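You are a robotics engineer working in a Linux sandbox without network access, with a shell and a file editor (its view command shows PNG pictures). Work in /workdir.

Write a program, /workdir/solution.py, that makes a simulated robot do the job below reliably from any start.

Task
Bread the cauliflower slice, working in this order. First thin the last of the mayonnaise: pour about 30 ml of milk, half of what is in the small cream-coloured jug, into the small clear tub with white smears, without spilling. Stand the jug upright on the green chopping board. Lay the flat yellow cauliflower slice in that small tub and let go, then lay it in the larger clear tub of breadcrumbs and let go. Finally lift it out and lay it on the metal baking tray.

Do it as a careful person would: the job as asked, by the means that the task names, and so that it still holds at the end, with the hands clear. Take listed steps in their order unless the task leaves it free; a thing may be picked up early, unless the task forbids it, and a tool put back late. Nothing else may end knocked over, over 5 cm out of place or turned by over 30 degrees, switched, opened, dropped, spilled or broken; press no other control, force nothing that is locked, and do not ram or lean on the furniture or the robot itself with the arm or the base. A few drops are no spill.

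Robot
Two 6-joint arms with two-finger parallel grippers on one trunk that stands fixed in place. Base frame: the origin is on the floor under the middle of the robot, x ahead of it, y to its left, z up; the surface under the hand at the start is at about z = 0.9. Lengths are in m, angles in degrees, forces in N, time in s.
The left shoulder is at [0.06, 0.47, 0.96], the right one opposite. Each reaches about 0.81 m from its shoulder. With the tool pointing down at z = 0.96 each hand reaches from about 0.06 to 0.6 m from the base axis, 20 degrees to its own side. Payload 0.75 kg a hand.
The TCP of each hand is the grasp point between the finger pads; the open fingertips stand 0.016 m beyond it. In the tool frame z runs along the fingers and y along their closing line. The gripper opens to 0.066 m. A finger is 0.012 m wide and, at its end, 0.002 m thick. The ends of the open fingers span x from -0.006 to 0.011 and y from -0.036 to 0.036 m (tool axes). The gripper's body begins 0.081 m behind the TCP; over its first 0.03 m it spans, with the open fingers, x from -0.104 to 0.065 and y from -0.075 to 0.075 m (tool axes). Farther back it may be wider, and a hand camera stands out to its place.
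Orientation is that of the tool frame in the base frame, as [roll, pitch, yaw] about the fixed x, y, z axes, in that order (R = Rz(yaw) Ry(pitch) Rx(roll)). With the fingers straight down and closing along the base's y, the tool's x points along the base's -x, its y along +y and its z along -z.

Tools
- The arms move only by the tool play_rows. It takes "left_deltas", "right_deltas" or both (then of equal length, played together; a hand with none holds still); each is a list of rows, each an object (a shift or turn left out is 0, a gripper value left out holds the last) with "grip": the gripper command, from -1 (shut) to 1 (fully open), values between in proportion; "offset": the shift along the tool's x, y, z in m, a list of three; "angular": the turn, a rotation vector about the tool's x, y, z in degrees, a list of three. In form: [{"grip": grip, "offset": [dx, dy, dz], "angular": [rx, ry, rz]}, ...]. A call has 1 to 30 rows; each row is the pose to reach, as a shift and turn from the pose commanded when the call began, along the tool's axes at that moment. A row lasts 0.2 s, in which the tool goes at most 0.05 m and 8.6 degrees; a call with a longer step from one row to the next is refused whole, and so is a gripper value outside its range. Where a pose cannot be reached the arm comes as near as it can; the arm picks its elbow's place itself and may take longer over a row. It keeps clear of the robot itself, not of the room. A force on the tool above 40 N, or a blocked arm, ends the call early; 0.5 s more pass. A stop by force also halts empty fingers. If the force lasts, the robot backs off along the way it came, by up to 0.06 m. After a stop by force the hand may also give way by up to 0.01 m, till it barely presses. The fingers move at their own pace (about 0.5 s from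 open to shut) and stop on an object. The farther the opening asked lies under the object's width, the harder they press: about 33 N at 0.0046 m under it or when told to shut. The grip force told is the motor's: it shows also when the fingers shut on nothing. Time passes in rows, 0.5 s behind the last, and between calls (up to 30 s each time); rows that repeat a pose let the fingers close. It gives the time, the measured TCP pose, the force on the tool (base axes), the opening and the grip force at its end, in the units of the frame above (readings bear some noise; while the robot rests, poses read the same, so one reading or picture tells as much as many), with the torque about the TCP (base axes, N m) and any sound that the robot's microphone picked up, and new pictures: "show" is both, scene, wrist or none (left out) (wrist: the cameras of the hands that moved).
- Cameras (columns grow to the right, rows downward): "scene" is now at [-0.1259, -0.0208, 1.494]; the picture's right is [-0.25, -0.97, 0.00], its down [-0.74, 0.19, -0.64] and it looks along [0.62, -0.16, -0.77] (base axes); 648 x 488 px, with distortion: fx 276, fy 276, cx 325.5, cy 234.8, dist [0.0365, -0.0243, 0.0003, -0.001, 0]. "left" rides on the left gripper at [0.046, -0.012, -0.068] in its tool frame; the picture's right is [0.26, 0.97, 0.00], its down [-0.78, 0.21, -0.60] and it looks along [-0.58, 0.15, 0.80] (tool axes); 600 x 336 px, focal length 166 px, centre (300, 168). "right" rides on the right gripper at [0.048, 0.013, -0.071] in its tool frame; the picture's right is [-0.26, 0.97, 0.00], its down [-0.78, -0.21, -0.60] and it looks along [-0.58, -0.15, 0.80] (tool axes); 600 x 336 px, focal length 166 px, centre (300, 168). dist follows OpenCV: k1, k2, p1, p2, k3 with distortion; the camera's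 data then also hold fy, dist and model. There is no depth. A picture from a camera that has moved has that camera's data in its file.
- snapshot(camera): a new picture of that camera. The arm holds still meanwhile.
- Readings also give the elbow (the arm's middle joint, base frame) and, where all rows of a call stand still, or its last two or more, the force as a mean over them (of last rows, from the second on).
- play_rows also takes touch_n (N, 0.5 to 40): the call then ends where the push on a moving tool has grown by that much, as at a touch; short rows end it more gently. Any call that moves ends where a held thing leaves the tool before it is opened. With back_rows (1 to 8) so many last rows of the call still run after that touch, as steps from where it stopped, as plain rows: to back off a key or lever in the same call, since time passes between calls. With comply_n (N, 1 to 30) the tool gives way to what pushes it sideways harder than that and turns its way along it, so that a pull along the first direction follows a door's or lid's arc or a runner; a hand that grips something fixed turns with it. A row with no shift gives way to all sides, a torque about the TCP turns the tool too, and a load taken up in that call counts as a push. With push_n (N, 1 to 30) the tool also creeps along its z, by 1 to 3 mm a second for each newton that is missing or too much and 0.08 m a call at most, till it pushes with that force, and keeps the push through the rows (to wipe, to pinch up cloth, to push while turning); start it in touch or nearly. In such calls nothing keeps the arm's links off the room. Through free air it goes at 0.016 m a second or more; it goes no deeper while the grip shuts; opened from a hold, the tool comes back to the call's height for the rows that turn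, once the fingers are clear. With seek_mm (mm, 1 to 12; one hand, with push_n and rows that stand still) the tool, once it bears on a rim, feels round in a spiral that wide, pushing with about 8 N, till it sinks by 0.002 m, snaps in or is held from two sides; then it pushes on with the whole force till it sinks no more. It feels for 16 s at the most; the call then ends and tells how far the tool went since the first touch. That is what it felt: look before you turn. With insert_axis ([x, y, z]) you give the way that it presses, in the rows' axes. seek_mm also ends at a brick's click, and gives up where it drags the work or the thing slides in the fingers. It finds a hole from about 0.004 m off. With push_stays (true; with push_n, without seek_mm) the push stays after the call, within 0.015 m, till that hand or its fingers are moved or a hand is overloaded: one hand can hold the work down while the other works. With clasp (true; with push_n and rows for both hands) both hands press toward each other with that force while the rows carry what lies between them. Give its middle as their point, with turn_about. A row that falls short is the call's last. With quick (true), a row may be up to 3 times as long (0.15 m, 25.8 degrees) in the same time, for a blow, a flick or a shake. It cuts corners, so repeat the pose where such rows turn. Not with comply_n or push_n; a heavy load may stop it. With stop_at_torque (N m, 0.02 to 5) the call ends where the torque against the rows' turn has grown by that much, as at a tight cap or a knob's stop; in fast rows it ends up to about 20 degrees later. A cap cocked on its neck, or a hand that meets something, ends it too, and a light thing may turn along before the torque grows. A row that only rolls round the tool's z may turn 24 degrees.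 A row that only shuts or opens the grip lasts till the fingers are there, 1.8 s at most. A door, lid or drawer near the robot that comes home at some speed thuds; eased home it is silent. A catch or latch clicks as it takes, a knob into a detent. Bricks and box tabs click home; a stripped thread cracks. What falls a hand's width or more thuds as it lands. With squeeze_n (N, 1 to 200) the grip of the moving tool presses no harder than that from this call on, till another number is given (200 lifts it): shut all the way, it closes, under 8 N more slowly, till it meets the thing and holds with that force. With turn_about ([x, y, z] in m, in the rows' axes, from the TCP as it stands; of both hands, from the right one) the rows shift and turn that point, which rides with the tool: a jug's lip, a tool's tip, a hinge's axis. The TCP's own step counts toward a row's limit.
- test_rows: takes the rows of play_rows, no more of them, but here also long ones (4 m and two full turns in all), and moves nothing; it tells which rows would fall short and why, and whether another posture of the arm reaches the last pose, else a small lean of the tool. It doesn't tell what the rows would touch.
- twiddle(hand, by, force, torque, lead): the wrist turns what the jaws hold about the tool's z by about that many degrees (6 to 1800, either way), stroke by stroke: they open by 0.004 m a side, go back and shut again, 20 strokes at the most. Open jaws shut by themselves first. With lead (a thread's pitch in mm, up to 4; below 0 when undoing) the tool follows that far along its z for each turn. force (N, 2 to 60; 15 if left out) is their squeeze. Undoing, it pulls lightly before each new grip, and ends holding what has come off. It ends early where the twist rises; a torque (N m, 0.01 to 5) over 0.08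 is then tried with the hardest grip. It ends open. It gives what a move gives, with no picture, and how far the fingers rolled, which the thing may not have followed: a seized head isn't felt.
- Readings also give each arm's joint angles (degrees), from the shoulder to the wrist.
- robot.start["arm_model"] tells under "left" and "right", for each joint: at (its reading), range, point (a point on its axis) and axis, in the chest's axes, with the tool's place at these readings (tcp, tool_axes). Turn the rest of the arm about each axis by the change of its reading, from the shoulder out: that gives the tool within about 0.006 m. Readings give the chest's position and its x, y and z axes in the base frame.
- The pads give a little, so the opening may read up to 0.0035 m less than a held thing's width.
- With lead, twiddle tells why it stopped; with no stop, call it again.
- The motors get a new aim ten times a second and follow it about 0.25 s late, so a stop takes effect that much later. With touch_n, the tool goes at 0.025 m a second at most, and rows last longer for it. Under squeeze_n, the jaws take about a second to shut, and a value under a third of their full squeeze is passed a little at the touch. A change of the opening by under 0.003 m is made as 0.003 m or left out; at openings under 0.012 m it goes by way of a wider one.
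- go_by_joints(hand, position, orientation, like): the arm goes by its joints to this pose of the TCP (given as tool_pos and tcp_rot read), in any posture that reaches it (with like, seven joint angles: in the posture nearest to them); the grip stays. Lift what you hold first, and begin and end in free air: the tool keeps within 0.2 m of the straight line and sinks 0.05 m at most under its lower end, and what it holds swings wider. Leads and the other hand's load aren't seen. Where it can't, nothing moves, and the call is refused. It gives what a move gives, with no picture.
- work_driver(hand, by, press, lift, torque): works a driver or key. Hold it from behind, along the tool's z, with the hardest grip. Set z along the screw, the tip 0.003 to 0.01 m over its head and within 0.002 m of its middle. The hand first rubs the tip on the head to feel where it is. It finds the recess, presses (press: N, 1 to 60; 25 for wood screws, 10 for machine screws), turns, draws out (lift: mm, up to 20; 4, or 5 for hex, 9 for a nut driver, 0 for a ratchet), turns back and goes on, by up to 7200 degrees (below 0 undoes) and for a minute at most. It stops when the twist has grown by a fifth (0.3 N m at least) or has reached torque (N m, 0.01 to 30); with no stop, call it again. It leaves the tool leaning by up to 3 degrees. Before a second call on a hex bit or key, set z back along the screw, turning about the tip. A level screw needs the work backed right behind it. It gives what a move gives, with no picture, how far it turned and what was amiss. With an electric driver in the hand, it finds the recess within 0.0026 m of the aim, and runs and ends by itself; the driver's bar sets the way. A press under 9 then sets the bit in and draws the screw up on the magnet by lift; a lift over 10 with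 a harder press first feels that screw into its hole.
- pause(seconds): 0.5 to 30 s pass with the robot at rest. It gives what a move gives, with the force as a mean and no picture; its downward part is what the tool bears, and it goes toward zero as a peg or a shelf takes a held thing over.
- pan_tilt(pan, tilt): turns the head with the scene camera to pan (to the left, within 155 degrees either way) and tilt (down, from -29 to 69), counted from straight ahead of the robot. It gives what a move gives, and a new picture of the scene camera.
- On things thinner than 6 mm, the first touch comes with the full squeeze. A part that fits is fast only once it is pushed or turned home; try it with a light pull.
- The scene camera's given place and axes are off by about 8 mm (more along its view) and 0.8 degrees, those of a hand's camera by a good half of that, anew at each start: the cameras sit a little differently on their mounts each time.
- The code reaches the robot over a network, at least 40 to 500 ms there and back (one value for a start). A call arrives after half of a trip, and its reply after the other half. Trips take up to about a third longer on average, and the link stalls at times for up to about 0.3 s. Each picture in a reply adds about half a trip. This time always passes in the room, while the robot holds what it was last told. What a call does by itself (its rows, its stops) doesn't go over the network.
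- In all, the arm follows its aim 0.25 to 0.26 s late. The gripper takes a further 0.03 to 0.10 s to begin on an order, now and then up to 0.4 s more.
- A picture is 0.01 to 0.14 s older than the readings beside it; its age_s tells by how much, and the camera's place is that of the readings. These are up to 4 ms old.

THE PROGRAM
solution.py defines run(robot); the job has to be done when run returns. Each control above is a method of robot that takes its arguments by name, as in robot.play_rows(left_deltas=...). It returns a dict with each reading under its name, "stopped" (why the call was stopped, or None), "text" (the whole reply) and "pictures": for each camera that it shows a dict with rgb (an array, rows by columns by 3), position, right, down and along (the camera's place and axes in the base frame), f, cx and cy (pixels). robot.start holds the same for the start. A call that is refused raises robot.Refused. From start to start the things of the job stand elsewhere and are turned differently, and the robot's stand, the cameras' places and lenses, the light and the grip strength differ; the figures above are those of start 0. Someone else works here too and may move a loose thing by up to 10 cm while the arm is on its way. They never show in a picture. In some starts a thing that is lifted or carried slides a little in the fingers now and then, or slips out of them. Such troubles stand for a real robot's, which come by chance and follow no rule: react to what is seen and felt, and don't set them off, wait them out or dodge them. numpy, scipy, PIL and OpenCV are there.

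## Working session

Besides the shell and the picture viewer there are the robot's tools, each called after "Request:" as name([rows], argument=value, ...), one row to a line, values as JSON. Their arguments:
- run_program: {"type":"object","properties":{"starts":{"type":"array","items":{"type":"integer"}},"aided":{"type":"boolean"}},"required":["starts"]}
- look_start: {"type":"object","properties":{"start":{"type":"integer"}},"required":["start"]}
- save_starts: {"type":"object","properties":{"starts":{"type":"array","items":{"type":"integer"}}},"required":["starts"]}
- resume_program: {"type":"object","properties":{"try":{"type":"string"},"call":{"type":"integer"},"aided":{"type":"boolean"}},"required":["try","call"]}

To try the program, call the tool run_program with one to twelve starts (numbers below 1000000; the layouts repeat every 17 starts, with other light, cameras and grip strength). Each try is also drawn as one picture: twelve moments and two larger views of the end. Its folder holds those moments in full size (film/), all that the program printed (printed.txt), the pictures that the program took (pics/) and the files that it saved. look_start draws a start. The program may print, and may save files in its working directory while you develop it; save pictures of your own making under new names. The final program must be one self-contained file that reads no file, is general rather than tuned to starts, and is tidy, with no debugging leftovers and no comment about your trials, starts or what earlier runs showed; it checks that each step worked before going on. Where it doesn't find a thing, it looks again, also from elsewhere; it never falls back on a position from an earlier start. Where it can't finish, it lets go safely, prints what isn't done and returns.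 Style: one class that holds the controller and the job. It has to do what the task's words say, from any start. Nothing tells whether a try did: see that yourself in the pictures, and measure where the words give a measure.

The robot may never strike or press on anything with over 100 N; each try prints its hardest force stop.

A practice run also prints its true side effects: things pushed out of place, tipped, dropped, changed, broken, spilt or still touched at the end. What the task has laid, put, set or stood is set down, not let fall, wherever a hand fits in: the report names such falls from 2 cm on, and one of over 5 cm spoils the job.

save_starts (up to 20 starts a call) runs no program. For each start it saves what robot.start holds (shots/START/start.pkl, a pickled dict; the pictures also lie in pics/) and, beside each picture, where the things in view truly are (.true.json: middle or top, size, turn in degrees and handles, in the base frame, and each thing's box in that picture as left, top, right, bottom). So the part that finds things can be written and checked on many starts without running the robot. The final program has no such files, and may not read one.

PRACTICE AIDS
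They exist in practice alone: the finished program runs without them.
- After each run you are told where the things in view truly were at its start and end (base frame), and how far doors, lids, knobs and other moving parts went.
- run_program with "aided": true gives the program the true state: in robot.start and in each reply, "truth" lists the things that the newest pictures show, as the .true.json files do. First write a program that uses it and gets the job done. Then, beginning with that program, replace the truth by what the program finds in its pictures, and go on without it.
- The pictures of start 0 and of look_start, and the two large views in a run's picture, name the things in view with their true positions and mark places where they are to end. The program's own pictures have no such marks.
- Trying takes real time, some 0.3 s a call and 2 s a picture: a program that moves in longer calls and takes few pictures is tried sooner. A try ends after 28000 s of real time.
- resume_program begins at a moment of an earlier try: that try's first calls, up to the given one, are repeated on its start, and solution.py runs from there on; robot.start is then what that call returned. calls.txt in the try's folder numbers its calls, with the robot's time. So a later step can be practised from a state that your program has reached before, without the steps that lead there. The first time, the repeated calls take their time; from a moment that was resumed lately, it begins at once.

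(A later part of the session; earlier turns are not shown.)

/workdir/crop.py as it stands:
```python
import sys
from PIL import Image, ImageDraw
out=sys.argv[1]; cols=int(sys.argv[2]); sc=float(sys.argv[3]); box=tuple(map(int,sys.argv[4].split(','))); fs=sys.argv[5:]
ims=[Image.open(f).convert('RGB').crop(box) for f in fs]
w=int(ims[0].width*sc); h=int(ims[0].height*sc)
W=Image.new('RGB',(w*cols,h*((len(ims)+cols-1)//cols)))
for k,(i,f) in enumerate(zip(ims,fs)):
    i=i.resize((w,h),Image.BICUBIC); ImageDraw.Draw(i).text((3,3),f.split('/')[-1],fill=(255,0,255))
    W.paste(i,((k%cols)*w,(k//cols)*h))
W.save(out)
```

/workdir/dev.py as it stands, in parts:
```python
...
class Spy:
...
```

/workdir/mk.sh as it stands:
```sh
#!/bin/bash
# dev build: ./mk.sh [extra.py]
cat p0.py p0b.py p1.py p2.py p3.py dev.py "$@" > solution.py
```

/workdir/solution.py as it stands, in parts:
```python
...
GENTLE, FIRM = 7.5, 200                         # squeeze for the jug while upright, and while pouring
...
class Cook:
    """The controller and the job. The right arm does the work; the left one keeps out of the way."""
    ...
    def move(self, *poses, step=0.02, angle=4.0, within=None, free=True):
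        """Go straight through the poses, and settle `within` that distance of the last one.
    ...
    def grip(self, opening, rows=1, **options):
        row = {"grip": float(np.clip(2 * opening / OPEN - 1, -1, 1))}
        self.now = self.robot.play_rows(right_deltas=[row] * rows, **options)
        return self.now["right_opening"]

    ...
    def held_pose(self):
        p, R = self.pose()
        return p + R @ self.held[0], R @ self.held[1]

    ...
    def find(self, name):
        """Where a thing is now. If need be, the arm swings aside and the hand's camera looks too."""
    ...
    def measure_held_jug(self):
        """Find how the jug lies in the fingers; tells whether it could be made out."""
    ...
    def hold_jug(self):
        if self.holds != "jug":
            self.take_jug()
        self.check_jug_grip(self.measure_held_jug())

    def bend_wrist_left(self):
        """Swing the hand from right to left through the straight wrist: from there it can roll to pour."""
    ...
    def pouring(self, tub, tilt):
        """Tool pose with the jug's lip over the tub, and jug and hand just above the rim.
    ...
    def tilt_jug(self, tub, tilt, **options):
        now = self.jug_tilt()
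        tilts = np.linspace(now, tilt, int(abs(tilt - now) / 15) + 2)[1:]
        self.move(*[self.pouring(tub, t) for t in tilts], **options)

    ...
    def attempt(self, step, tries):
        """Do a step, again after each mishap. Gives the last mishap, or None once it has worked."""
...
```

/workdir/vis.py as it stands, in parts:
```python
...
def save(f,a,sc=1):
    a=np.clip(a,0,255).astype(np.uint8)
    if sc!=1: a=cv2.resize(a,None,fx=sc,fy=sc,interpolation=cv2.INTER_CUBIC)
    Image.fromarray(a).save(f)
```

Request:
run_program(starts=[137,138,139,140,141,142,143,144,145,146,147,148], aided=false)

```text
start 137: the program ran to its end; ended at 267 s after 195 calls; force stops 0; side effects: none; picture: runs/058_start137/film.png
truly, at the start (base frame, m): milk jug middle [0.518, -0.09, 0.95], turned 0.0 degrees; mayonnaise tub middle [0.388, -0.246, 0.92], turned -84.0 degrees; chopping board top [0.404, 0.243, 0.907], turned -79.0 degrees; narrow cauliflower slice middle [0.386, -0.063, 0.908], turned -120.0 degrees; mayo tub top [0.388, -0.246, 0.904], turned -84.0 degrees; crumb tub top [0.362, -0.522, 0.904], turned -123.0 degrees; tray top [0.67, -0.3, 0.904], turned -90.0 degrees; crumb tub middle [0.362, -0.522, 0.926], turned -123.0 degrees; chopping board middle [0.404, 0.243, 0.903], turned -79.0 degrees; top right drawer unit drawer middle [0.459, -0.45, 0.781], slid to 0.0 (shut 0.0, open 0.475); baking tray middle [0.67, -0.3, 0.909], turned -90.0 degrees
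truly, at the end (base frame, m): milk jug middle [0.402, 0.182, 0.957], turned 55.0 degrees; mayonnaise tub middle [0.388, -0.247, 0.92], turned -84.0 degrees; chopping board top [0.404, 0.243, 0.907], turned -79.0 degrees; narrow cauliflower slice middle [0.635, -0.405, 0.912], turned -176.0 degrees; mayo tub top [0.388, -0.247, 0.904], turned -84.0 degrees; crumb tub top [0.362, -0.518, 0.904], turned -123.0 degrees; tray top [0.67, -0.3, 0.904], turned -90.0 degrees; crumb tub middle [0.362, -0.518, 0.926], turned -123.0 degrees; top right drawer unit drawer middle [0.459, -0.45, 0.781], slid to 0.0 (shut 0.0, open 0.475)
truly, parts that move: top right drawer unit drawer slides from 0 (shut) to 475 (open) mm: 0 at the start, 0 to 0 on the way, 0 at the end; second right drawer unit drawer slides from 0 (shut) to 475 (open) mm: 0 at the start, 0 to 0 on the way, 0 at the end; right base cupboard door turns from 0 (shut) to 108 (open) degrees: 0 at the start, 0 to 0 on the way, 0 at the end

start 138: the program ran to its end; ended at 365 s after 208 calls; force stops 0; side effects: none; picture: runs/058_start138/film.png
truly, at the start (base frame, m): milk jug middle [0.518, -0.14, 0.95], turned 0.0 degrees; mayonnaise tub middle [0.42, -0.27, 0.92], turned -90.0 degrees; chopping board top [0.42, 0.222, 0.907], turned -140.0 degrees; narrow cauliflower slice middle [0.354, -0.041, 0.908], turned -116.0 degrees; mayo tub top [0.42, -0.27, 0.904], turned -90.0 degrees; crumb tub top [0.323, -0.532, 0.904], turned 1.0 degrees; tray top [0.67, -0.35, 0.904], turned -90.0 degrees; crumb tub middle [0.323, -0.532, 0.926], turned 1.0 degrees; chopping board middle [0.42, 0.222, 0.903], turned -140.0 degrees; baking tray middle [0.67, -0.35, 0.909], turned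 -90.0 degrees; kitchen scale tare button middle [0.534, 0.755, 0.919], slid to -0.0 (shut 0.0, open 0.002)
truly, at the end (base frame, m): milk jug middle [0.365, 0.188, 0.957], turned 71.0 degrees; mayonnaise tub middle [0.418, -0.275, 0.92], turned -89.0 degrees; chopping board top [0.42, 0.222, 0.907], turned -140.0 degrees; narrow cauliflower slice middle [0.629, -0.457, 0.912], turned 179.0 degrees; mayo tub top [0.418, -0.275, 0.904], turned -89.0 degrees; crumb tub top [0.325, -0.533, 0.904], turned 2.0 degrees; tray top [0.67, -0.35, 0.904], turned -90.0 degrees; crumb tub middle [0.325, -0.533, 0.926], turned 2.0 degrees; kitchen scale tare button middle [0.534, 0.755, 0.919], slid to -0.0 (shut 0.0, open 0.002); top right drawer unit drawer middle [0.459, -0.5, 0.781], slid to 0.0 (shut 0.0, open 0.475)
truly, parts that move: kitchen scale tare button slides from 0 (shut) to 2 (open) mm: -0 at the start, -0 to -0 on the way, -0 at the end; top right drawer unit drawer slides from 0 (shut) to 475 (open) mm: 0 at the start, 0 to 0 on the way, 0 at the end; second right drawer unit drawer slides from 0 (shut) to 475 (open) mm: 0 at the start, 0 to 0 on the way, 0 at the end; right base cupboard door turns from 0 (shut) to 108 (open) degrees: 0 at the start, 0 to 0 on the way, 0 at the end

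start 139: the program ran to its end; ended at 254 s after 184 calls; force stops 0; side effects: none; picture: runs/058_start139/film.png
truly, at the start (base frame, m): milk jug middle [0.518, -0.04, 0.95], turned 0.0 degrees; mayonnaise tub middle [0.301, -0.177, 0.92], turned 111.0 degrees; chopping board top [0.348, 0.293, 0.907], turned 178.0 degrees; narrow cauliflower slice middle [0.278, 0.003, 0.908], turned -2.0 degrees; mayo tub top [0.301, -0.177, 0.904], turned 111.0 degrees; crumb tub top [0.354, -0.407, 0.904], turned -88.0 degrees; tray top [0.67, -0.25, 0.904], turned -90.0 degrees; crumb tub middle [0.354, -0.407, 0.926], turned -88.0 degrees; chopping board middle [0.348, 0.293, 0.903], turned 178.0 degrees; top right drawer unit drawer middle [0.459, -0.4, 0.781], slid to 0.0 (shut 0.0, open 0.475)
truly, at the end (base frame, m): milk jug middle [0.279, 0.267, 0.957], turned 66.0 degrees; mayonnaise tub middle [0.299, -0.177, 0.92], turned 111.0 degrees; chopping board top [0.348, 0.293, 0.907], turned 178.0 degrees; narrow cauliflower slice middle [0.625, -0.358, 0.912], turned 9.0 degrees; mayo tub top [0.299, -0.177, 0.904], turned 111.0 degrees; crumb tub top [0.352, -0.405, 0.904], turned -88.0 degrees; tray top [0.67, -0.25, 0.904], turned -90.0 degrees; crumb tub middle [0.352, -0.405, 0.926], turned -88.0 degrees; chopping board middle [0.348, 0.293, 0.903], turned 178.0 degrees
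truly, parts that move: top right drawer unit drawer slides from 0 (shut) to 475 (open) mm: 0 at the start, 0 to 0 on the way, 0 at the end; second right drawer unit drawer slides from 0 (shut) to 475 (open) mm: 0 at the start, 0 to 0 on the way, 0 at the end; right base cupboard door turns from 0 (shut) to 108 (open) degrees: 0 at the start, 0 to 0 on the way, 0 at the end

start 140: the program ran to its end; ended at 321 s after 214 calls; force stops 0; side effects: none; picture: runs/058_start140/film.png
truly, at the start (base frame, m): milk jug middle [0.518, -0.04, 0.95], turned 0.0 degrees; mayonnaise tub middle [0.42, -0.17, 0.92], turned -90.0 degrees; chopping board top [0.401, 0.266, 0.907], turned 33.0 degrees; narrow cauliflower slice middle [0.356, 0.004, 0.908], turned 146.0 degrees; mayo tub top [0.42, -0.17, 0.904], turned -90.0 degrees; crumb tub top [0.343, -0.407, 0.904], turned 80.0 degrees; tray top [0.67, -0.25, 0.904], turned -90.0 degrees; crumb tub middle [0.343, -0.407, 0.926], turned 80.0 degrees; chopping board middle [0.401, 0.266, 0.903], turned 33.0 degrees; top right drawer unit drawer middle [0.459, -0.4, 0.781], slid to 0.0 (shut 0.0, open 0.475)
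truly, at the end (base frame, m): milk jug middle [0.359, 0.226, 0.957], turned 61.0 degrees; mayonnaise tub middle [0.419, -0.172, 0.92], turned -89.0 degrees; chopping board top [0.401, 0.266, 0.907], turned 33.0 degrees; narrow cauliflower slice middle [0.643, -0.35, 0.912], turned -171.0 degrees; mayo tub top [0.419, -0.172, 0.904], turned -89.0 degrees; crumb tub top [0.343, -0.406, 0.904], turned 80.0 degrees; tray top [0.67, -0.25, 0.904], turned -90.0 degrees; crumb tub middle [0.343, -0.406, 0.926], turned 80.0 degrees; chopping board middle [0.401, 0.266, 0.903], turned 33.0 degrees
truly, parts that move: top right drawer unit drawer slides from 0 (shut) to 475 (open) mm: 0 at the start, 0 to 0 on the way, 0 at the end; second right drawer unit drawer slides from 0 (shut) to 475 (open) mm: 0 at the start, 0 to 0 on the way, 0 at the end; right base cupboard door turns from 0 (shut) to 108 (open) degrees: 0 at the start, 0 to 0 on the way, 0 at the end

start 141: the program ran to its end; ended at 316 s after 206 calls; force stops 0; side effects: none; picture: runs/058_start141/film.png
truly, at the start (base frame, m): milk jug middle [0.568, -0.14, 0.95], turned 0.0 degrees; mayonnaise tub middle [0.419, -0.281, 0.92], turned 177.0 degrees; chopping board top [0.403, 0.205, 0.907], turned 82.0 degrees; narrow cauliflower slice middle [0.338, -0.113, 0.908], turned -108.0 degrees; mayo tub top [0.419, -0.281, 0.904], turned 177.0 degrees; crumb tub top [0.383, -0.527, 0.904], turned -1.0 degrees; tray top [0.72, -0.35, 0.904], turned -90.0 degrees; crumb tub middle [0.383, -0.527, 0.926], turned -1.0 degrees; chopping board middle [0.403, 0.205, 0.903], turned 82.0 degrees
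truly, at the end (base frame, m): milk jug middle [0.417, 0.166, 0.957], turned 65.0 degrees; mayonnaise tub middle [0.418, -0.281, 0.92], turned 177.0 degrees; chopping board top [0.403, 0.205, 0.907], turned 82.0 degrees; narrow cauliflower slice middle [0.676, -0.461, 0.912], turned -180.0 degrees; mayo tub top [0.418, -0.281, 0.904], turned 177.0 degrees; crumb tub top [0.384, -0.528, 0.904], turned -1.0 degrees; tray top [0.72, -0.35, 0.904], turned -90.0 degrees; crumb tub middle [0.384, -0.528, 0.926], turned -1.0 degrees; kitchen scale tare button middle [0.584, 0.755, 0.919], slid to -0.0 (shut 0.0, open 0.002)
truly, parts that move: kitchen scale tare button slides from 0 (shut) to 2 (open) mm: -0 at the start, -0 to -0 on the way, -0 at the end; top right drawer unit drawer slides from 0 (shut) to 475 (open) mm: 0 at the start, 0 to 0 on the way, 0 at the end; second right drawer unit drawer slides from 0 (shut) to 475 (open) mm: 0 at the start, 0 to 0 on the way, 0 at the end; right base cupboard door turns from 0 (shut) to 108 (open) degrees: 0 at the start, 0 to 0 on the way, 0 at the end; third right drawer unit drawer slides from 0 (shut) to 475 (open) mm: 0 at the start, 0 to 0 on the way, 0 at the end

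start 142: the program ran to its end; ended at 360 s after 188 calls; force stops 0; side effects: none; picture: runs/058_start142/film.png
truly, at the start (base frame, m): milk jug middle [0.518, -0.19, 0.95], turned 0.0 degrees; mayonnaise tub middle [0.353, -0.295, 0.92], turned 176.0 degrees; chopping board top [0.397, 0.147, 0.907], turned 65.0 degrees; narrow cauliflower slice middle [0.271, -0.118, 0.908], turned -70.0 degrees; mayo tub top [0.353, -0.295, 0.904], turned 176.0 degrees; crumb tub top [0.36, -0.551, 0.904], turned -121.0 degrees; tray top [0.67, -0.4, 0.904], turned -90.0 degrees; crumb tub middle [0.36, -0.551, 0.926], turned -121.0 degrees; top right drawer unit drawer middle [0.458, -0.55, 0.781], slid to 0.0 (shut 0.0, open 0.475); chopping board middle [0.397, 0.147, 0.903], turned 65.0 degrees; baking tray middle [0.67, -0.4, 0.909], turned -90.0 degrees
truly, at the end (base frame, m): milk jug middle [0.421, 0.165, 0.957], turned 62.0 degrees; mayonnaise tub middle [0.353, -0.295, 0.92], turned 176.0 degrees; chopping board top [0.397, 0.147, 0.907], turned 65.0 degrees; narrow cauliflower slice middle [0.629, -0.465, 0.912], turned 180.0 degrees; mayo tub top [0.353, -0.295, 0.904], turned 176.0 degrees; crumb tub top [0.361, -0.551, 0.904], turned -121.0 degrees; tray top [0.67, -0.4, 0.904], turned -90.0 degrees; crumb tub middle [0.361, -0.551, 0.926], turned -121.0 degrees; top right drawer unit drawer middle [0.458, -0.55, 0.781], slid to 0.0 (shut 0.0, open 0.475); top left drawer unit drawer middle [0.458, 0.7, 0.78], slid to 0.0 (shut 0.0, open 0.475)
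truly, parts that move: top right drawer unit drawer slides from 0 (shut) to 475 (open) mm: 0 at the start, 0 to 0 on the way, 0 at the end; top left drawer unit drawer slides from 0 (shut) to 475 (open) mm: 0 at the start, 0 to 0 on the way, 0 at the end; second right drawer unit drawer slides from 0 (shut) to 475 (open) mm: 0 at the start, 0 to 0 on the way, 0 at the end; right base cupboard door turns from 0 (shut) to 108 (open) degrees: 0 at the start, 0 to 0 on the way, 0 at the end

start 143: the program ran to its end; ended at 328 s after 178 calls; force stops 0; side effects: none; picture: runs/058_start143/film.png
truly, at the start (base frame, m): milk jug middle [0.568, -0.14, 0.95], turned 0.0 degrees; mayonnaise tub middle [0.376, -0.294, 0.92], turned 179.0 degrees; chopping board top [0.441, 0.23, 0.907], turned 162.0 degrees; narrow cauliflower slice middle [0.36, -0.097, 0.908], turned 66.0 degrees; mayo tub top [0.376, -0.294, 0.904], turned 179.0 degrees; crumb tub top [0.381, -0.521, 0.904], turned 9.0 degrees; tray top [0.72, -0.35, 0.904], turned -90.0 degrees; crumb tub middle [0.381, -0.521, 0.926], turned 9.0 degrees; chopping board middle [0.441, 0.23, 0.903], turned 162.0 degrees
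truly, at the end (base frame, m): milk jug middle [0.339, 0.219, 0.957], turned 71.0 degrees; mayonnaise tub middle [0.374, -0.293, 0.92], turned 178.0 degrees; narrow cauliflower slice middle [0.681, -0.458, 0.912], turned -3.0 degrees; mayo tub top [0.374, -0.293, 0.904], turned 178.0 degrees; crumb tub top [0.38, -0.522, 0.904], turned 9.0 degrees; tray top [0.72, -0.35, 0.904], turned -90.0 degrees; crumb tub middle [0.38, -0.522, 0.926], turned 9.0 degrees; kitchen scale tare button middle [0.584, 0.755, 0.919], slid to -0.0 (shut 0.0, open 0.002)
truly, parts that move: kitchen scale tare button slides from 0 (shut) to 2 (open) mm: -0 at the start, -0 to -0 on the way, -0 at the end; top right drawer unit drawer slides from 0 (shut) to 475 (open) mm: 0 at the start, 0 to 0 on the way, 0 at the end; second right drawer unit drawer slides from 0 (shut) to 475 (open) mm: 0 at the start, 0 to 0 on the way, 0 at the end; right base cupboard door turns from 0 (shut) to 108 (open) degrees: 0 at the start, 0 to 0 on the way, 0 at the end; third right drawer unit drawer slides from 0 (shut) to 475 (open) mm: 0 at the start, 0 to 0 on the way, 0 at the end

start 144: the program ran to its end; ended at 275 s after 188 calls; force stops 0; side effects: none; picture: runs/058_start144/film.png
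truly, at the start (base frame, m): milk jug middle [0.568, -0.09, 0.95], turned 0.0 degrees; mayonnaise tub middle [0.496, -0.221, 0.92], turned -180.0 degrees; chopping board top [0.438, 0.248, 0.907], turned -155.0 degrees; narrow cauliflower slice middle [0.33, -0.052, 0.908], turned -93.0 degrees; mayo tub top [0.496, -0.221, 0.904], turned -180.0 degrees; crumb tub top [0.402, -0.524, 0.904], turned -94.0 degrees; tray top [0.72, -0.3, 0.904], turned -90.0 degrees; chopping board middle [0.438, 0.248, 0.903], turned -155.0 degrees; crumb tub middle [0.402, -0.524, 0.926], turned -94.0 degrees
truly, at the end (base frame, m): milk jug middle [0.394, 0.194, 0.957], turned 56.0 degrees; mayonnaise tub middle [0.496, -0.223, 0.92], turned -179.0 degrees; chopping board top [0.438, 0.248, 0.907], turned -155.0 degrees; narrow cauliflower slice middle [0.677, -0.41, 0.912], turned -176.0 degrees; mayo tub top [0.496, -0.223, 0.904], turned -179.0 degrees; crumb tub top [0.402, -0.527, 0.904], turned -94.0 degrees; tray top [0.72, -0.3, 0.904], turned -90.0 degrees; crumb tub middle [0.402, -0.527, 0.926], turned -94.0 degrees; kitchen scale tare button middle [0.584, 0.805, 0.919], slid to -0.0 (shut 0.0, open 0.002)
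truly, parts that move: kitchen scale tare button slides from 0 (shut) to 2 (open) mm: -0 at the start, -0 to -0 on the way, -0 at the end; top right drawer unit drawer slides from 0 (shut) to 475 (open) mm: 0 at the start, 0 to 0 on the way, 0 at the end; second right drawer unit drawer slides from 0 (shut) to 475 (open) mm: 0 at the start, 0 to 0 on the way, 0 at the end; right base cupboard door turns from 0 (shut) to 108 (open) degrees: 0 at the start, 0 to 0 on the way, 0 at the end; third right drawer unit drawer slides from 0 (shut) to 475 (open) mm: 0 at the start, 0 to 0 on the way, 0 at the end

start 145: the program ran to its end; ended at 302 s after 197 calls; force stops 0; side effects: none; picture: runs/058_start145/film.png
truly, at the start (base frame, m): milk jug middle [0.518, -0.14, 0.95], turned 0.0 degrees; mayonnaise tub middle [0.424, -0.279, 0.92], turned 173.0 degrees; chopping board top [0.488, 0.159, 0.907], turned 2.0 degrees; narrow cauliflower slice middle [0.283, -0.084, 0.908], turned -25.0 degrees; mayo tub top [0.424, -0.279, 0.904], turned 173.0 degrees; crumb tub top [0.332, -0.525, 0.904], turned 173.0 degrees; tray top [0.67, -0.35, 0.904], turned -90.0 degrees; crumb tub middle [0.332, -0.525, 0.926], turned 173.0 degrees; top right drawer unit drawer middle [0.459, -0.5, 0.781], slid to 0.0 (shut 0.0, open 0.475); chopping board middle [0.488, 0.159, 0.903], turned 2.0 degrees
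truly, at the end (base frame, m): milk jug middle [0.419, 0.129, 0.957], turned 63.0 degrees; mayonnaise tub middle [0.423, -0.28, 0.92], turned 173.0 degrees; chopping board top [0.488, 0.159, 0.907], turned 2.0 degrees; narrow cauliflower slice middle [0.621, -0.462, 0.912], turned -2.0 degrees; mayo tub top [0.423, -0.28, 0.904], turned 173.0 degrees; crumb tub top [0.333, -0.526, 0.904], turned 173.0 degrees; tray top [0.67, -0.35, 0.904], turned -90.0 degrees; crumb tub middle [0.333, -0.526, 0.926], turned 173.0 degrees; kitchen scale tare button middle [0.534, 0.755, 0.919], slid to -0.0 (shut 0.0, open 0.002); top right drawer unit drawer middle [0.459, -0.5, 0.781], slid to 0.0 (shut 0.0, open 0.475)
truly, parts that move: top right drawer unit drawer slides from 0 (shut) to 475 (open) mm: 0 at the start, 0 to 0 on the way, 0 at the end; kitchen scale tare button slides from 0 (shut) to 2 (open) mm: -0 at the start, -0 to -0 on the way, -0 at the end; second right drawer unit drawer slides from 0 (shut) to 475 (open) mm: 0 at the start, 0 to 0 on the way, 0 at the end; right base cupboard door turns from 0 (shut) to 108 (open) degrees: 0 at the start, 0 to 0 on the way, 0 at the end

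start 146: the program ran to its end; ended at 296 s after 182 calls; force stops 0; side effects: none; picture: runs/058_start146/film.png
truly, at the start (base frame, m): milk jug middle [0.518, -0.09, 0.95], turned 0.0 degrees; mayonnaise tub middle [0.313, -0.229, 0.92], turned 95.0 degrees; chopping board top [0.466, 0.17, 0.907], turned 6.0 degrees; narrow cauliflower slice middle [0.344, -0.036, 0.908], turned 127.0 degrees; mayo tub top [0.313, -0.229, 0.904], turned 95.0 degrees; crumb tub top [0.329, -0.487, 0.904], turned 114.0 degrees; tray top [0.67, -0.3, 0.904], turned -90.0 degrees; crumb tub middle [0.329, -0.487, 0.926], turned 114.0 degrees; chopping board middle [0.466, 0.17, 0.903], turned 6.0 degrees
truly, at the end (base frame, m): milk jug middle [0.399, 0.199, 0.957], turned 57.0 degrees; mayonnaise tub middle [0.31, -0.229, 0.92], turned 94.0 degrees; chopping board top [0.466, 0.17, 0.907], turned 6.0 degrees; narrow cauliflower slice middle [0.622, -0.408, 0.912], turned 1.0 degrees; mayo tub top [0.31, -0.229, 0.904], turned 94.0 degrees; crumb tub top [0.332, -0.483, 0.904], turned 114.0 degrees; tray top [0.67, -0.3, 0.904], turned -90.0 degrees; crumb tub middle [0.332, -0.483, 0.926], turned 114.0 degrees; top right drawer unit drawer middle [0.459, -0.45, 0.781], slid to 0.0 (shut 0.0, open 0.475)
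truly, parts that move: top right drawer unit drawer slides from 0 (shut) to 475 (open) mm: 0 at the start, 0 to 0 on the way, 0 at the end; second right drawer unit drawer slides from 0 (shut) to 475 (open) mm: 0 at the start, 0 to 0 on the way, 0 at the end; right base cupboard door turns from 0 (shut) to 108 (open) degrees: 0 at the start, 0 to 0 on the way, 0 at the end

start 147: the program ran to its end; ended at 221 s after 130 calls; force stops 0; side effects: milk jug tipped; picture: runs/058_start147/film.png
truly, at the start (base frame, m): milk jug middle [0.518, -0.04, 0.95], turned 0.0 degrees; mayonnaise tub middle [0.42, -0.17, 0.92], turned -90.0 degrees; chopping board top [0.378, 0.273, 0.907], turned 10.0 degrees; narrow cauliflower slice middle [0.375, -0.038, 0.908], turned -171.0 degrees; mayo tub top [0.42, -0.17, 0.904], turned -90.0 degrees; crumb tub top [0.333, -0.421, 0.904], turned -2.0 degrees; tray top [0.67, -0.25, 0.904], turned -90.0 degrees; crumb tub middle [0.333, -0.421, 0.926], turned -2.0 degrees; chopping board middle [0.378, 0.273, 0.903], turned 10.0 degrees; top right drawer unit drawer middle [0.459, -0.4, 0.781], slid to 0.0 (shut 0.0, open 0.475)
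truly, at the end (base frame, m): milk jug middle [0.443, -0.149, 0.949], turned 97.0 degrees; mayonnaise tub middle [0.443, -0.165, 0.92], turned -91.0 degrees; chopping board top [0.378, 0.273, 0.907], turned 10.0 degrees; narrow cauliflower slice middle [0.375, -0.038, 0.908], turned -171.0 degrees; mayo tub top [0.443, -0.165, 0.904], turned -91.0 degrees; crumb tub top [0.333, -0.421, 0.904], turned -2.0 degrees; tray top [0.67, -0.25, 0.904], turned -90.0 degrees; crumb tub middle [0.333, -0.421, 0.926], turned -2.0 degrees; kitchen scale tare button middle [0.534, 0.855, 0.919], slid to -0.0 (shut 0.0, open 0.002); chopping board middle [0.378, 0.273, 0.903], turned 10.0 degrees
truly, parts that move: top right drawer unit drawer slides from 0 (shut) to 475 (open) mm: 0 at the start, 0 to 0 on the way, 0 at the end; kitchen scale tare button slides from 0 (shut) to 2 (open) mm: -0 at the start, -0 to -0 on the way, -0 at the end; second right drawer unit drawer slides from 0 (shut) to 475 (open) mm: 0 at the start, 0 to 0 on the way, 0 at the end
Not done, as the jug is nowhere to be seen: pour the milk into the small tub; stand the jug on the board; lay the slice in the small tub; lay the slice in the breadcrumbs; lay the slice on the tray

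start 148: the program ran to its end; ended at 298 s after 221 calls; force stops 0; side effects: none; picture: runs/058_start148/film.png
truly, at the start (base frame, m): milk jug middle [0.518, -0.14, 0.95], turned 0.0 degrees; mayonnaise tub middle [0.419, -0.282, 0.92], turned -179.0 degrees; chopping board top [0.358, 0.176, 0.907], turned 154.0 degrees; narrow cauliflower slice middle [0.338, -0.126, 0.908], turned -91.0 degrees; mayo tub top [0.419, -0.282, 0.904], turned -179.0 degrees; crumb tub top [0.322, -0.57, 0.904], turned 92.0 degrees; tray top [0.67, -0.35, 0.904], turned -90.0 degrees; crumb tub middle [0.322, -0.57, 0.926], turned 92.0 degrees; chopping board middle [0.358, 0.176, 0.903], turned 154.0 degrees; baking tray middle [0.67, -0.35, 0.909], turned -90.0 degrees; top right drawer unit drawer middle [0.459, -0.5, 0.781], slid to 0.0 (shut 0.0, open 0.475)
truly, at the end (base frame, m): milk jug middle [0.413, 0.141, 0.957], turned 61.0 degrees; mayonnaise tub middle [0.417, -0.288, 0.92], turned -177.0 degrees; chopping board top [0.358, 0.176, 0.907], turned 154.0 degrees; narrow cauliflower slice middle [0.623, -0.459, 0.912], turned 177.0 degrees; mayo tub top [0.417, -0.288, 0.904], turned -177.0 degrees; crumb tub top [0.322, -0.573, 0.904], turned 91.0 degrees; tray top [0.67, -0.35, 0.904], turned -90.0 degrees; crumb tub middle [0.322, -0.573, 0.926], turned 91.0 degrees; top right drawer unit drawer middle [0.459, -0.5, 0.781], slid to 0.0 (shut 0.0, open 0.475)
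truly, parts that move: top right drawer unit drawer slides from 0 (shut) to 475 (open) mm: 0 at the start, 0 to 0 on the way, 0 at the end; second right drawer unit drawer slides from 0 (shut) to 475 (open) mm: 0 at the start, 0 to 0 on the way, 0 at the end; right base cupboard door turns from 0 (shut) to 108 (open) degrees: 0 at the start, 0 to 0 on the way, 0 at the end
```

```bash
cd /workdir; ls runs/058_start147/pics | grep png | tr '\n' ' '; echo; cat runs/058_start147/calls.txt | awk '{printf "%s:%s:%s ", $1,$2,substr($4,1,4)}'; echo; for s in $(seq 137 148); do echo -n "$s: "; echo -n "$(ls runs/058_start$s/pics | grep -c right.png) wrist, "; grep -c go_by runs/058_start$s/calls.txt; done
```

```text
000_left.png 000_right.png 000_scene.png 003_scene.png 005_right.png 008_right.png 010_right.png 013_scene.png 015_right.png 016_scene.png 020_right.png 022_right.png 024_right.png 030_right.png 033_scene.png 038_scene.png 040_scene.png 041_right.png 045_scene.png 046_right.png 048_scene.png 049_right.png 053_scene.png 054_right.png 056_scene.png 058_scene.png 059_right.png 063_scene.png 064_right.png 068_scene.png 069_right.png 072_scene.png 073_right.png 076_scene.png 078_scene.png 079_right.png 081_scene.png 082_right.png 085_scene.png 086_right.png 088_scene.png 089_right.png 092_scene.png 094_scene.png 095_right.png 097_scene.png 098_right.png 101_scene.png 102_right.png 104_scene.png 105_right.png 108_scene.png 110_scene.png 111_right.png 113_scene.png 114_right.png 117_scene.png 118_right.png 120_scene.png 121_right.png 124_scene.png 126_scene.png 127_right.png 129_scene.png 130_right.png 133_scene.png 134_right.png 136_scene.png 137_right.png 
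1:1.4:go_b 2:3.8:go_b 3:5.0:pan_ 4:7.9:go_b 5:8.0:snap 6:11.8:go_b 7:11.9:snap 8:16.1:go_b 9:16.2:snap 10:20.5:play 11:20.7:snap 12:22.9:go_b 13:23.0:snap 14:25.8:snap 15:30.6:play 16:32.3:play 17:32.4:snap 18:34.2:play 19:34.3:snap 20:35.7:play 21:35.8:snap 22:38.2:play 23:41.2:play 24:43.7:play 25:43.9:snap 26:44.9:play 27:48.6:play 28:48.8:snap 29:53.7:play 30:54.6:go_b 31:55.7:play 32:55.9:snap 33:58.0:go_b 34:58.1:snap 35:58.3:snap 36:62.7:play 37:64.6:go_b 38:64.7:snap 39:64.9:snap 40:69.2:go_b 41:69.3:snap 42:69.5:snap 43:73.5:play 44:75.5:go_b 45:75.6:snap 46:75.8:snap 47:79.8:play 48:80.0:snap 49:82.6:go_b 50:82.7:snap 51:82.9:snap 52:86.9:play 53:88.8:go_b 54:88.9:snap 55:89.1:snap 56:92.7:play 57:94.1:go_b 58:94.2:snap 59:94.4:snap 60:99.7:go_b 61:100.0:snap 62:100.2:snap 63:104.1:play 64:105.0:play 65:105.1:snap 66:107.8:go_b 67:107.9:snap 68:108.1:snap 69:113.2:go_b 70:113.3:snap 71:113.5:snap 72:117.3:play 73:118.8:go_b 74:118.9:snap 75:119.1:snap 76:124.2:go_b 77:124.3:snap 78:124.5:snap 79:128.6:play 80:129.4:play 81:129.5:snap 82:132.2:go_b 83:132.3:snap 84:132.5:snap 85:137.6:go_b 86:137.8:snap 87:137.9:snap 88:141.7:play 89:143.1:go_b 90:143.3:snap 91:143.5:snap 92:148.5:go_b 93:148.6:snap 94:148.8:snap 95:153.1:play 96:153.9:play 97:154.0:snap 98:156.7:go_b 99:156.8:snap 100:157.1:snap 101:162.0:go_b 102:162.2:snap 103:162.3:snap 104:166.6:play 105:168.0:go_b 106:168.2:snap 107:168.4:snap 108:175.1:go_b 109:175.5:snap 110:175.7:snap 111:181.1:play 112:182.0:play 113:182.1:snap 114:185.4:go_b 115:185.5:snap 116:185.9:snap 117:192.9:go_b 118:193.1:snap 119:193.3:snap 120:198.6:play 121:200.0:go_b 122:200.3:snap 123:200.4:snap 124:207.2:go_b 125:207.3:snap 126:207.5:snap 127:213.1:play 128:215.0:go_b 129:217.4:go_b 130:221.0:go_b 
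137: 24 wrist, 11
138: 26 wrist, 12
139: 24 wrist, 11
140: 24 wrist, 11
141: 24 wrist, 11
142: 24 wrist, 11
143: 24 wrist, 11
144: 24 wrist, 11
145: 24 wrist, 11
146: 24 wrist, 11
147: 33 wrist, 34
148: 30 wrist, 13
```

View /workdir/runs/058_start147/film.png

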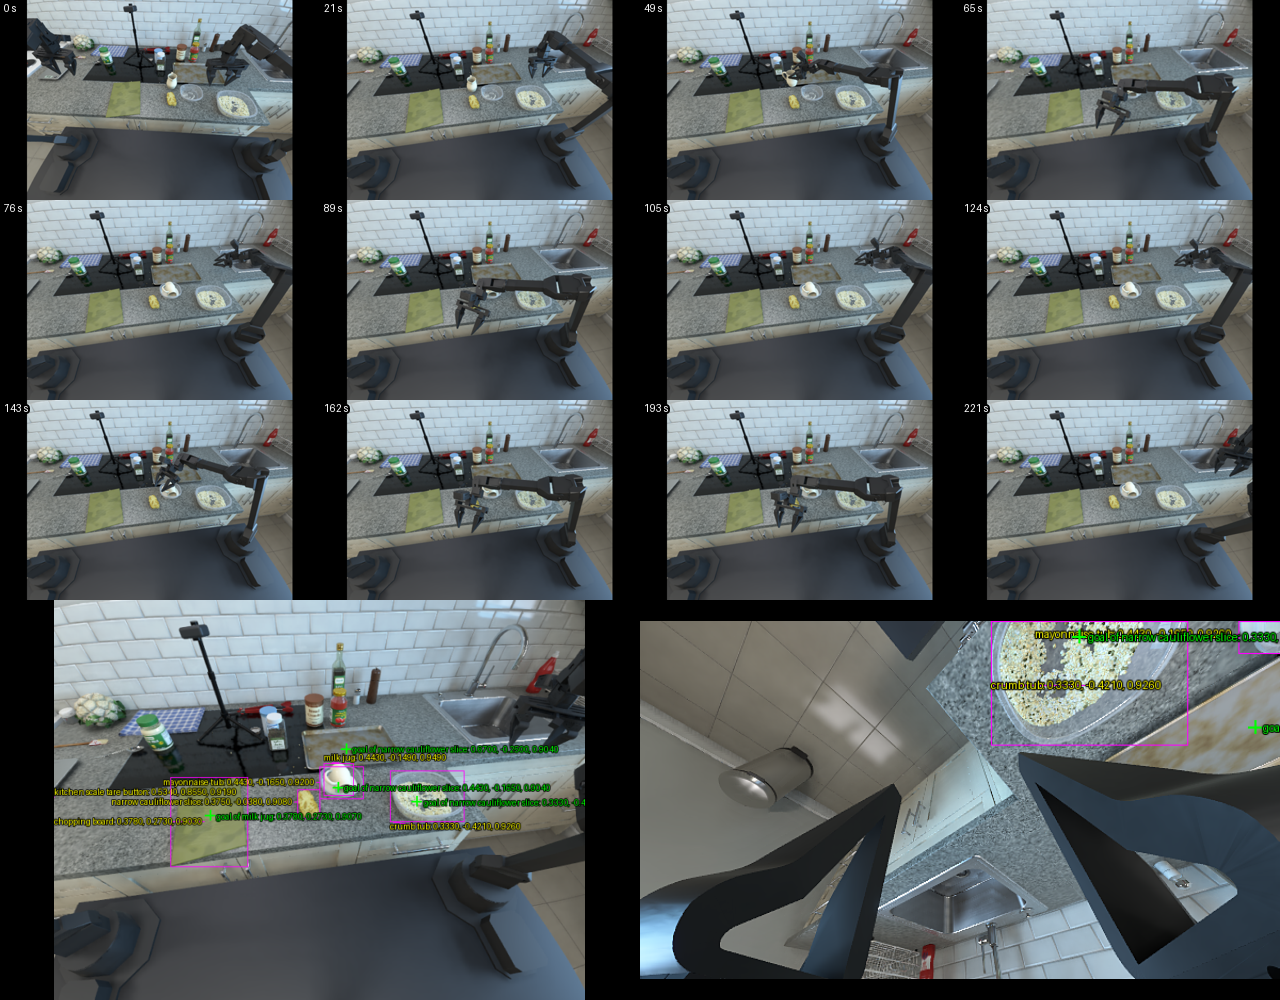

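```bash
cd /workdir && d=runs/058_start147/pics && python crop.py v/a.png 3 0.8 0,0,600,336 $d/024_right.png $d/030_right.png runs/056_start130/pics/031_right.png && python crop.py v/b.png 3 2 200,100,480,280 $d/016_scene.png $d/033_scene.png $d/038_scene.png && python - <<'E'
from PIL import Image
a=Image.open('v/a.png');b=Image.open('v/b.png')
W=Image.new('RGB',(max(a.width,b.width),a.height+b.height));W.paste(a,(0,0));W.paste(b,(0,a.height));W.save('v/c.png')
E
cat dev.py | head -70
```

```text
# ---- development only
import pickle, time
from PIL import Image
np.set_printoptions(suppress=True,linewidth=200)
LOG=open('log.txt','w')
def _note(self,*w):
    print(round(self.now['clock'],1),*w,file=LOG,flush=True)
    if w[0] in ('STOP','MISHAP','first drop'): print(round(self.now['clock'],1),*w)
    if w[0]=='==== STEP':
        pickle.dump({k:v for k,v in vars(self).items() if k!='robot'},open(f'state{w[1]}.pkl','wb')); print('   calls',CALLS[0],file=LOG)
Cook.note=_note
CALLS=[0]
class Spy:
    def __init__(s,r): s.r=r; s.start=r.start; s.Refused=r.Refused; s.last={}
    def __getattr__(s,n):
        def f(**k):
            CALLS[0]+=1; out=getattr(s.r,n)(**k)
            for t in out.get('truth') or []:
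                if 'centre' in t and t['name'] in ('milk jug','mayonnaise tub','narrow cauliflower slice','crumb tub','chopping board','baking tray'):
                    v=(t['centre'],t['yaw'],t['tilt'],t['foot_top_z'])
                    o=s.last.get(t['name'])
                    if o is None or np.abs(np.subtract(o[0],v[0])).max()>0.0025 or abs(o[1]-v[1])>2 or o[2]!=v[2]: print('      TRUE',t['name'],*v,file=LOG,flush=True); s.last[t['name']]=v
            if out.get('sound') or 'sound' in out.get('text',''): print('      SOUND',[l for l in out['text'].split('\n') if 'sound' in l],file=LOG)
            return out
        return f
def restore(robot,path):
    c=Cook.__new__(Cook); vars(c).update(pickle.load(open(path,'rb'))); c.robot=Spy(robot); c.now={**c.now,**robot.start}; return c
def run(robot):
    Cook(Spy(robot)).work()
```

View /workdir/v/c.png

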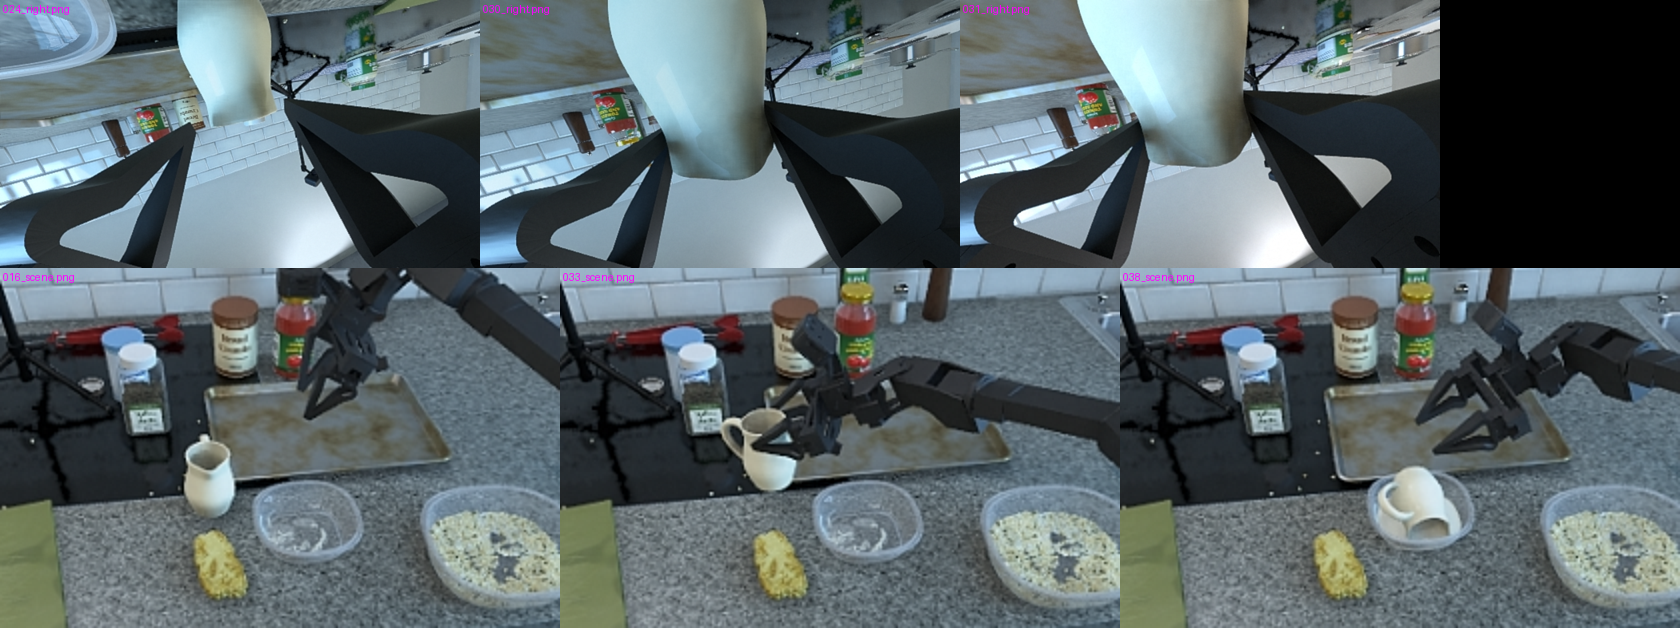

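```bash
cd /workdir && cat > x21.py <<'E'

FIRM_CARRY=False
def run(robot):
    # diagnostic: take the jug and carry it to the tub
    c=Cook(Spy(robot))
    print(c.attempt(c.survey,2))
    try:
        c.hold_jug()
        print('held',c.now['clock'],c.now['right_opening'],c.now['right_grip_force'],c.held_pose()[0])
        if FIRM_CARRY:
            c.grip(0, rows=3, squeeze_n=FIRM)
        c.bend_wrist_left()
        print('bent',c.now['clock'],c.now['right_opening'],c.now['right_grip_force'],c.held_pose()[0])
        tub=c.find("small tub")
        c.move(c.pouring(tub, 0), step=0.012, angle=3)
        print('over tub',c.now['clock'],c.now['right_opening'],c.now['right_grip_force'],c.held_pose()[0])
        c.grip(0, rows=3, squeeze_n=FIRM)
        c.measure_held_jug()
        c.tilt_jug(tub, 50, step=0.01, angle=3, within=0.004)
        print('tilted',c.now['clock'],c.now['right_opening'],c.now['right_grip_force'],c.held_pose()[0])
    except RuntimeError as e:
        print('ERR',e,c.now['clock'],c.held_pose()[0])
E
./mk.sh x21.py && python -m py_compile solution.py && echo ok
```

```text
ok
```

Request:
run_program(starts=[147], aided=true)

```text
start 147: the program ran to its end; ended at 80 s after 43 calls; force stops 0; side effects: milk jug tipped; milk jug is still touched; picture: runs/059_start147/film.png
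truly, at the start (base frame, m): milk jug middle [0.518, -0.04, 0.95], turned 0.0 degrees; mayonnaise tub middle [0.42, -0.17, 0.92], turned -90.0 degrees; chopping board top [0.378, 0.273, 0.907], turned 10.0 degrees; narrow cauliflower slice middle [0.375, -0.038, 0.908], turned -171.0 degrees; mayo tub top [0.42, -0.17, 0.904], turned -90.0 degrees; crumb tub top [0.333, -0.421, 0.904], turned -2.0 degrees; tray top [0.67, -0.25, 0.904], turned -90.0 degrees; crumb tub middle [0.333, -0.421, 0.926], turned -2.0 degrees; chopping board middle [0.378, 0.273, 0.903], turned 10.0 degrees; top right drawer unit drawer middle [0.459, -0.4, 0.781], slid to 0.0 (shut 0.0, open 0.475)
truly, at the end (base frame, m): milk jug middle [0.486, -0.164, 1.01], turned 81.0 degrees; mayonnaise tub middle [0.42, -0.17, 0.92], turned -90.0 degrees; chopping board top [0.378, 0.273, 0.907], turned 10.0 degrees; narrow cauliflower slice middle [0.375, -0.038, 0.908], turned -171.0 degrees; mayo tub top [0.42, -0.17, 0.904], turned -90.0 degrees; crumb tub top [0.333, -0.421, 0.904], turned -2.0 degrees; baking tray middle [0.67, -0.25, 0.909], turned -90.0 degrees; crumb tub middle [0.333, -0.421, 0.926], turned -2.0 degrees; top right drawer unit drawer middle [0.459, -0.4, 0.781], slid to 0.0 (shut 0.0, open 0.475); herb jar lid middle [0.73, 0.05, 1.028], turned -90.0 degrees; herb jar middle [0.73, 0.05, 0.967], turned -90.0 degrees; lid middle [0.87, -0.24, 1.054], turned -80.0 degrees; jar of pasta sauce middle [0.87, -0.24, 0.979], turned -80.0 degrees; kitchen scale tare button middle [0.534, 0.855, 0.919], slid to -0.0 (shut 0.0, open 0.002); chopping board middle [0.378, 0.273, 0.903], turned 10.0 degrees
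truly, parts that move: top right drawer unit drawer slides from 0 (shut) to 475 (open) mm: 0 at the start, 0 to 0 on the way, 0 at the end; kitchen scale tare button slides from 0 (shut) to 2 (open) mm: -0 at the start, -0 to -0 on the way, -0 at the end
None
held 54.5 0.0587 6.2 [ 0.49453542 -0.03772928  0.96297454]
bent 59.5 0.0582 6.4 [ 0.49635658 -0.0383659   0.95735888]
over tub 64.8 0.0581 6.7 [ 0.45229367 -0.17798994  0.97341107]
tilted 79.9 0.0579 20.8 [ 0.51519055 -0.18592894  0.97891354]
```

```bash
cd /workdir && cat > solution.py <<'E'
def run(robot):
    print(robot.start["text"][:1200])
E
```

```text
(no output)
```

Request:
resume_program(try="058_start147", call=29)

```text
start 147: the program ran to its end; ended at 54 s after 0 calls; force stops 0; side effects: milk jug tipped; picture: runs/060_start147/film.png
truly, at the start (base frame, m): milk jug middle [0.518, -0.04, 0.95], turned 0.0 degrees; mayonnaise tub middle [0.42, -0.17, 0.92], turned -90.0 degrees; chopping board top [0.378, 0.273, 0.907], turned 10.0 degrees; narrow cauliflower slice middle [0.375, -0.038, 0.908], turned -171.0 degrees; mayo tub top [0.42, -0.17, 0.904], turned -90.0 degrees; crumb tub top [0.333, -0.421, 0.904], turned -2.0 degrees; tray top [0.67, -0.25, 0.904], turned -90.0 degrees; crumb tub middle [0.333, -0.421, 0.926], turned -2.0 degrees; chopping board middle [0.378, 0.273, 0.903], turned 10.0 degrees; top right drawer unit drawer middle [0.459, -0.4, 0.781], slid to 0.0 (shut 0.0, open 0.475)
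truly, at the end (base frame, m): milk jug middle [0.443, -0.149, 0.949], turned 97.0 degrees; mayonnaise tub middle [0.443, -0.165, 0.92], turned -91.0 degrees; chopping board top [0.378, 0.273, 0.907], turned 10.0 degrees; narrow cauliflower slice middle [0.375, -0.038, 0.908], turned -171.0 degrees; mayo tub top [0.443, -0.165, 0.904], turned -91.0 degrees; crumb tub top [0.333, -0.421, 0.904], turned -2.0 degrees; tray top [0.67, -0.25, 0.904], turned -90.0 degrees; baking tray middle [0.67, -0.25, 0.909], turned -90.0 degrees; crumb tub middle [0.333, -0.421, 0.926], turned -2.0 degrees; herb jar lid middle [0.73, 0.05, 1.028], turned -90.0 degrees; top right drawer unit drawer middle [0.459, -0.4, 0.781], slid to 0.0 (shut 0.0, open 0.475); herb jar middle [0.73, 0.05, 0.967], turned -90.0 degrees; lid middle [0.87, -0.24, 1.054], turned -80.0 degrees; jar of pasta sauce middle [0.87, -0.24, 0.979], turned -80.0 degrees; kitchen scale tare button middle [0.534, 0.855, 0.919], slid to -0.0 (shut 0.0, open 0.002); chopping board middle [0.378, 0.273, 0.903], turned 10.0 degrees
truly, parts that move: top right drawer unit drawer slides from 0 (shut) to 475 (open) mm: 0 at the start, 0 to 0 on the way, 0 at the end; kitchen scale tare button slides from 0 (shut) to 2 (open) mm: -0 at the start, -0 to -0 on the way, -0 at the end
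clock: 53.7
left_tool_pos: [0.2906, 0.6003, 1.1775]
left_tcp_rot: [-179.9, -0.4, -150.0]
left_ft_force: [1.2, 0.5, 1.2]
left_torque: [0.07, -0.15, 0.01]
left_opening: 0.0659
left_grip_force: 0.1
left_joint angles: [-29.5, -13.5, 0.0, 81.7, 0.1, 112.3, 0.4]
left_elbow: [0.049, 0.4642, 1.2661]
right_tool_pos: [0.4422, -0.1745, 1.0544]
right_tcp_rot: [169.1, 61.0, -91.8]
right_ft_force: [5.7, 1.0, 1.9]
right_torque: [-0.09, 0.01, 0.02]
right_opening: 0.041
right_grip_force: 0.0
right_joint angles: [16.5, 16.7, 0.0, 88.9, -116.4, -77.5, 84.7]
right_elbow: [0.197, -0.4291, 1.2301]
right joints allow a turn about the tool's z of: [90.0, -260.0]
chest position: [-0.0002, -0.0, 0.96]
chest axes: [[1.0, 0.0, 0.0], [0.0, 1.0, 0.0], [0.0, 0.0, 1.0]]
head pan, tilt: [-8.9, 47.0]
stopped in row 13 (right hand): the held thing left the tool; the commanded pose is now the measured one
```

```bash
cd /workdir && cp final_b.py solution.py && cmp solution.py final_b.py
cat > chk.py <<'E'
"""per start: the wrist pictures of the slice phase, small, one row a start"""
import sys,glob,os
from PIL import Image, ImageDraw
run=sys.argv[1]; rows=[]
for s in sys.argv[2:]:
    d=f'runs/{run}_start{s}/pics'
    w=sorted(glob.glob(d+'/*_right.png')); sc=sorted(glob.glob(d+'/*_scene.png'))
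    n=lambda f:int(os.path.basename(f)[:3])
    # slice phase: after the last long run of scene pictures (the pour) and the jug's last wrist picture
    gaps=[(n(b)-n(a),i) for i,(a,b) in enumerate(zip(w,w[1:]))]
    k=max(gaps)[1]+2
    rows.append((s,w[k:],sc[-1]))
W=max(len(r[1]) for r in rows); cw,ch=92,104
M=Image.new('RGB',(cw*W+300,ch*len(rows)))
for j,(s,w,last) in enumerate(rows):
    M.paste(Image.open(last).convert('RGB').crop((90,130,550,310)).resize((296,ch)),(0,j*ch))
    for i,f in enumerate(w):
        M.paste(Image.open(f).convert('RGB').crop((180,0,420,270)).resize((cw,ch)),(300+i*cw,j*ch))
    ImageDraw.Draw(M).text((3,j*ch+3),s,fill=(255,0,255))
M.save('v/a.png'); print(M.size)
E
python chk.py 058 137 138 139 140 141 142 143 144 145 146 148
```

```text
(1956, 1144)
```

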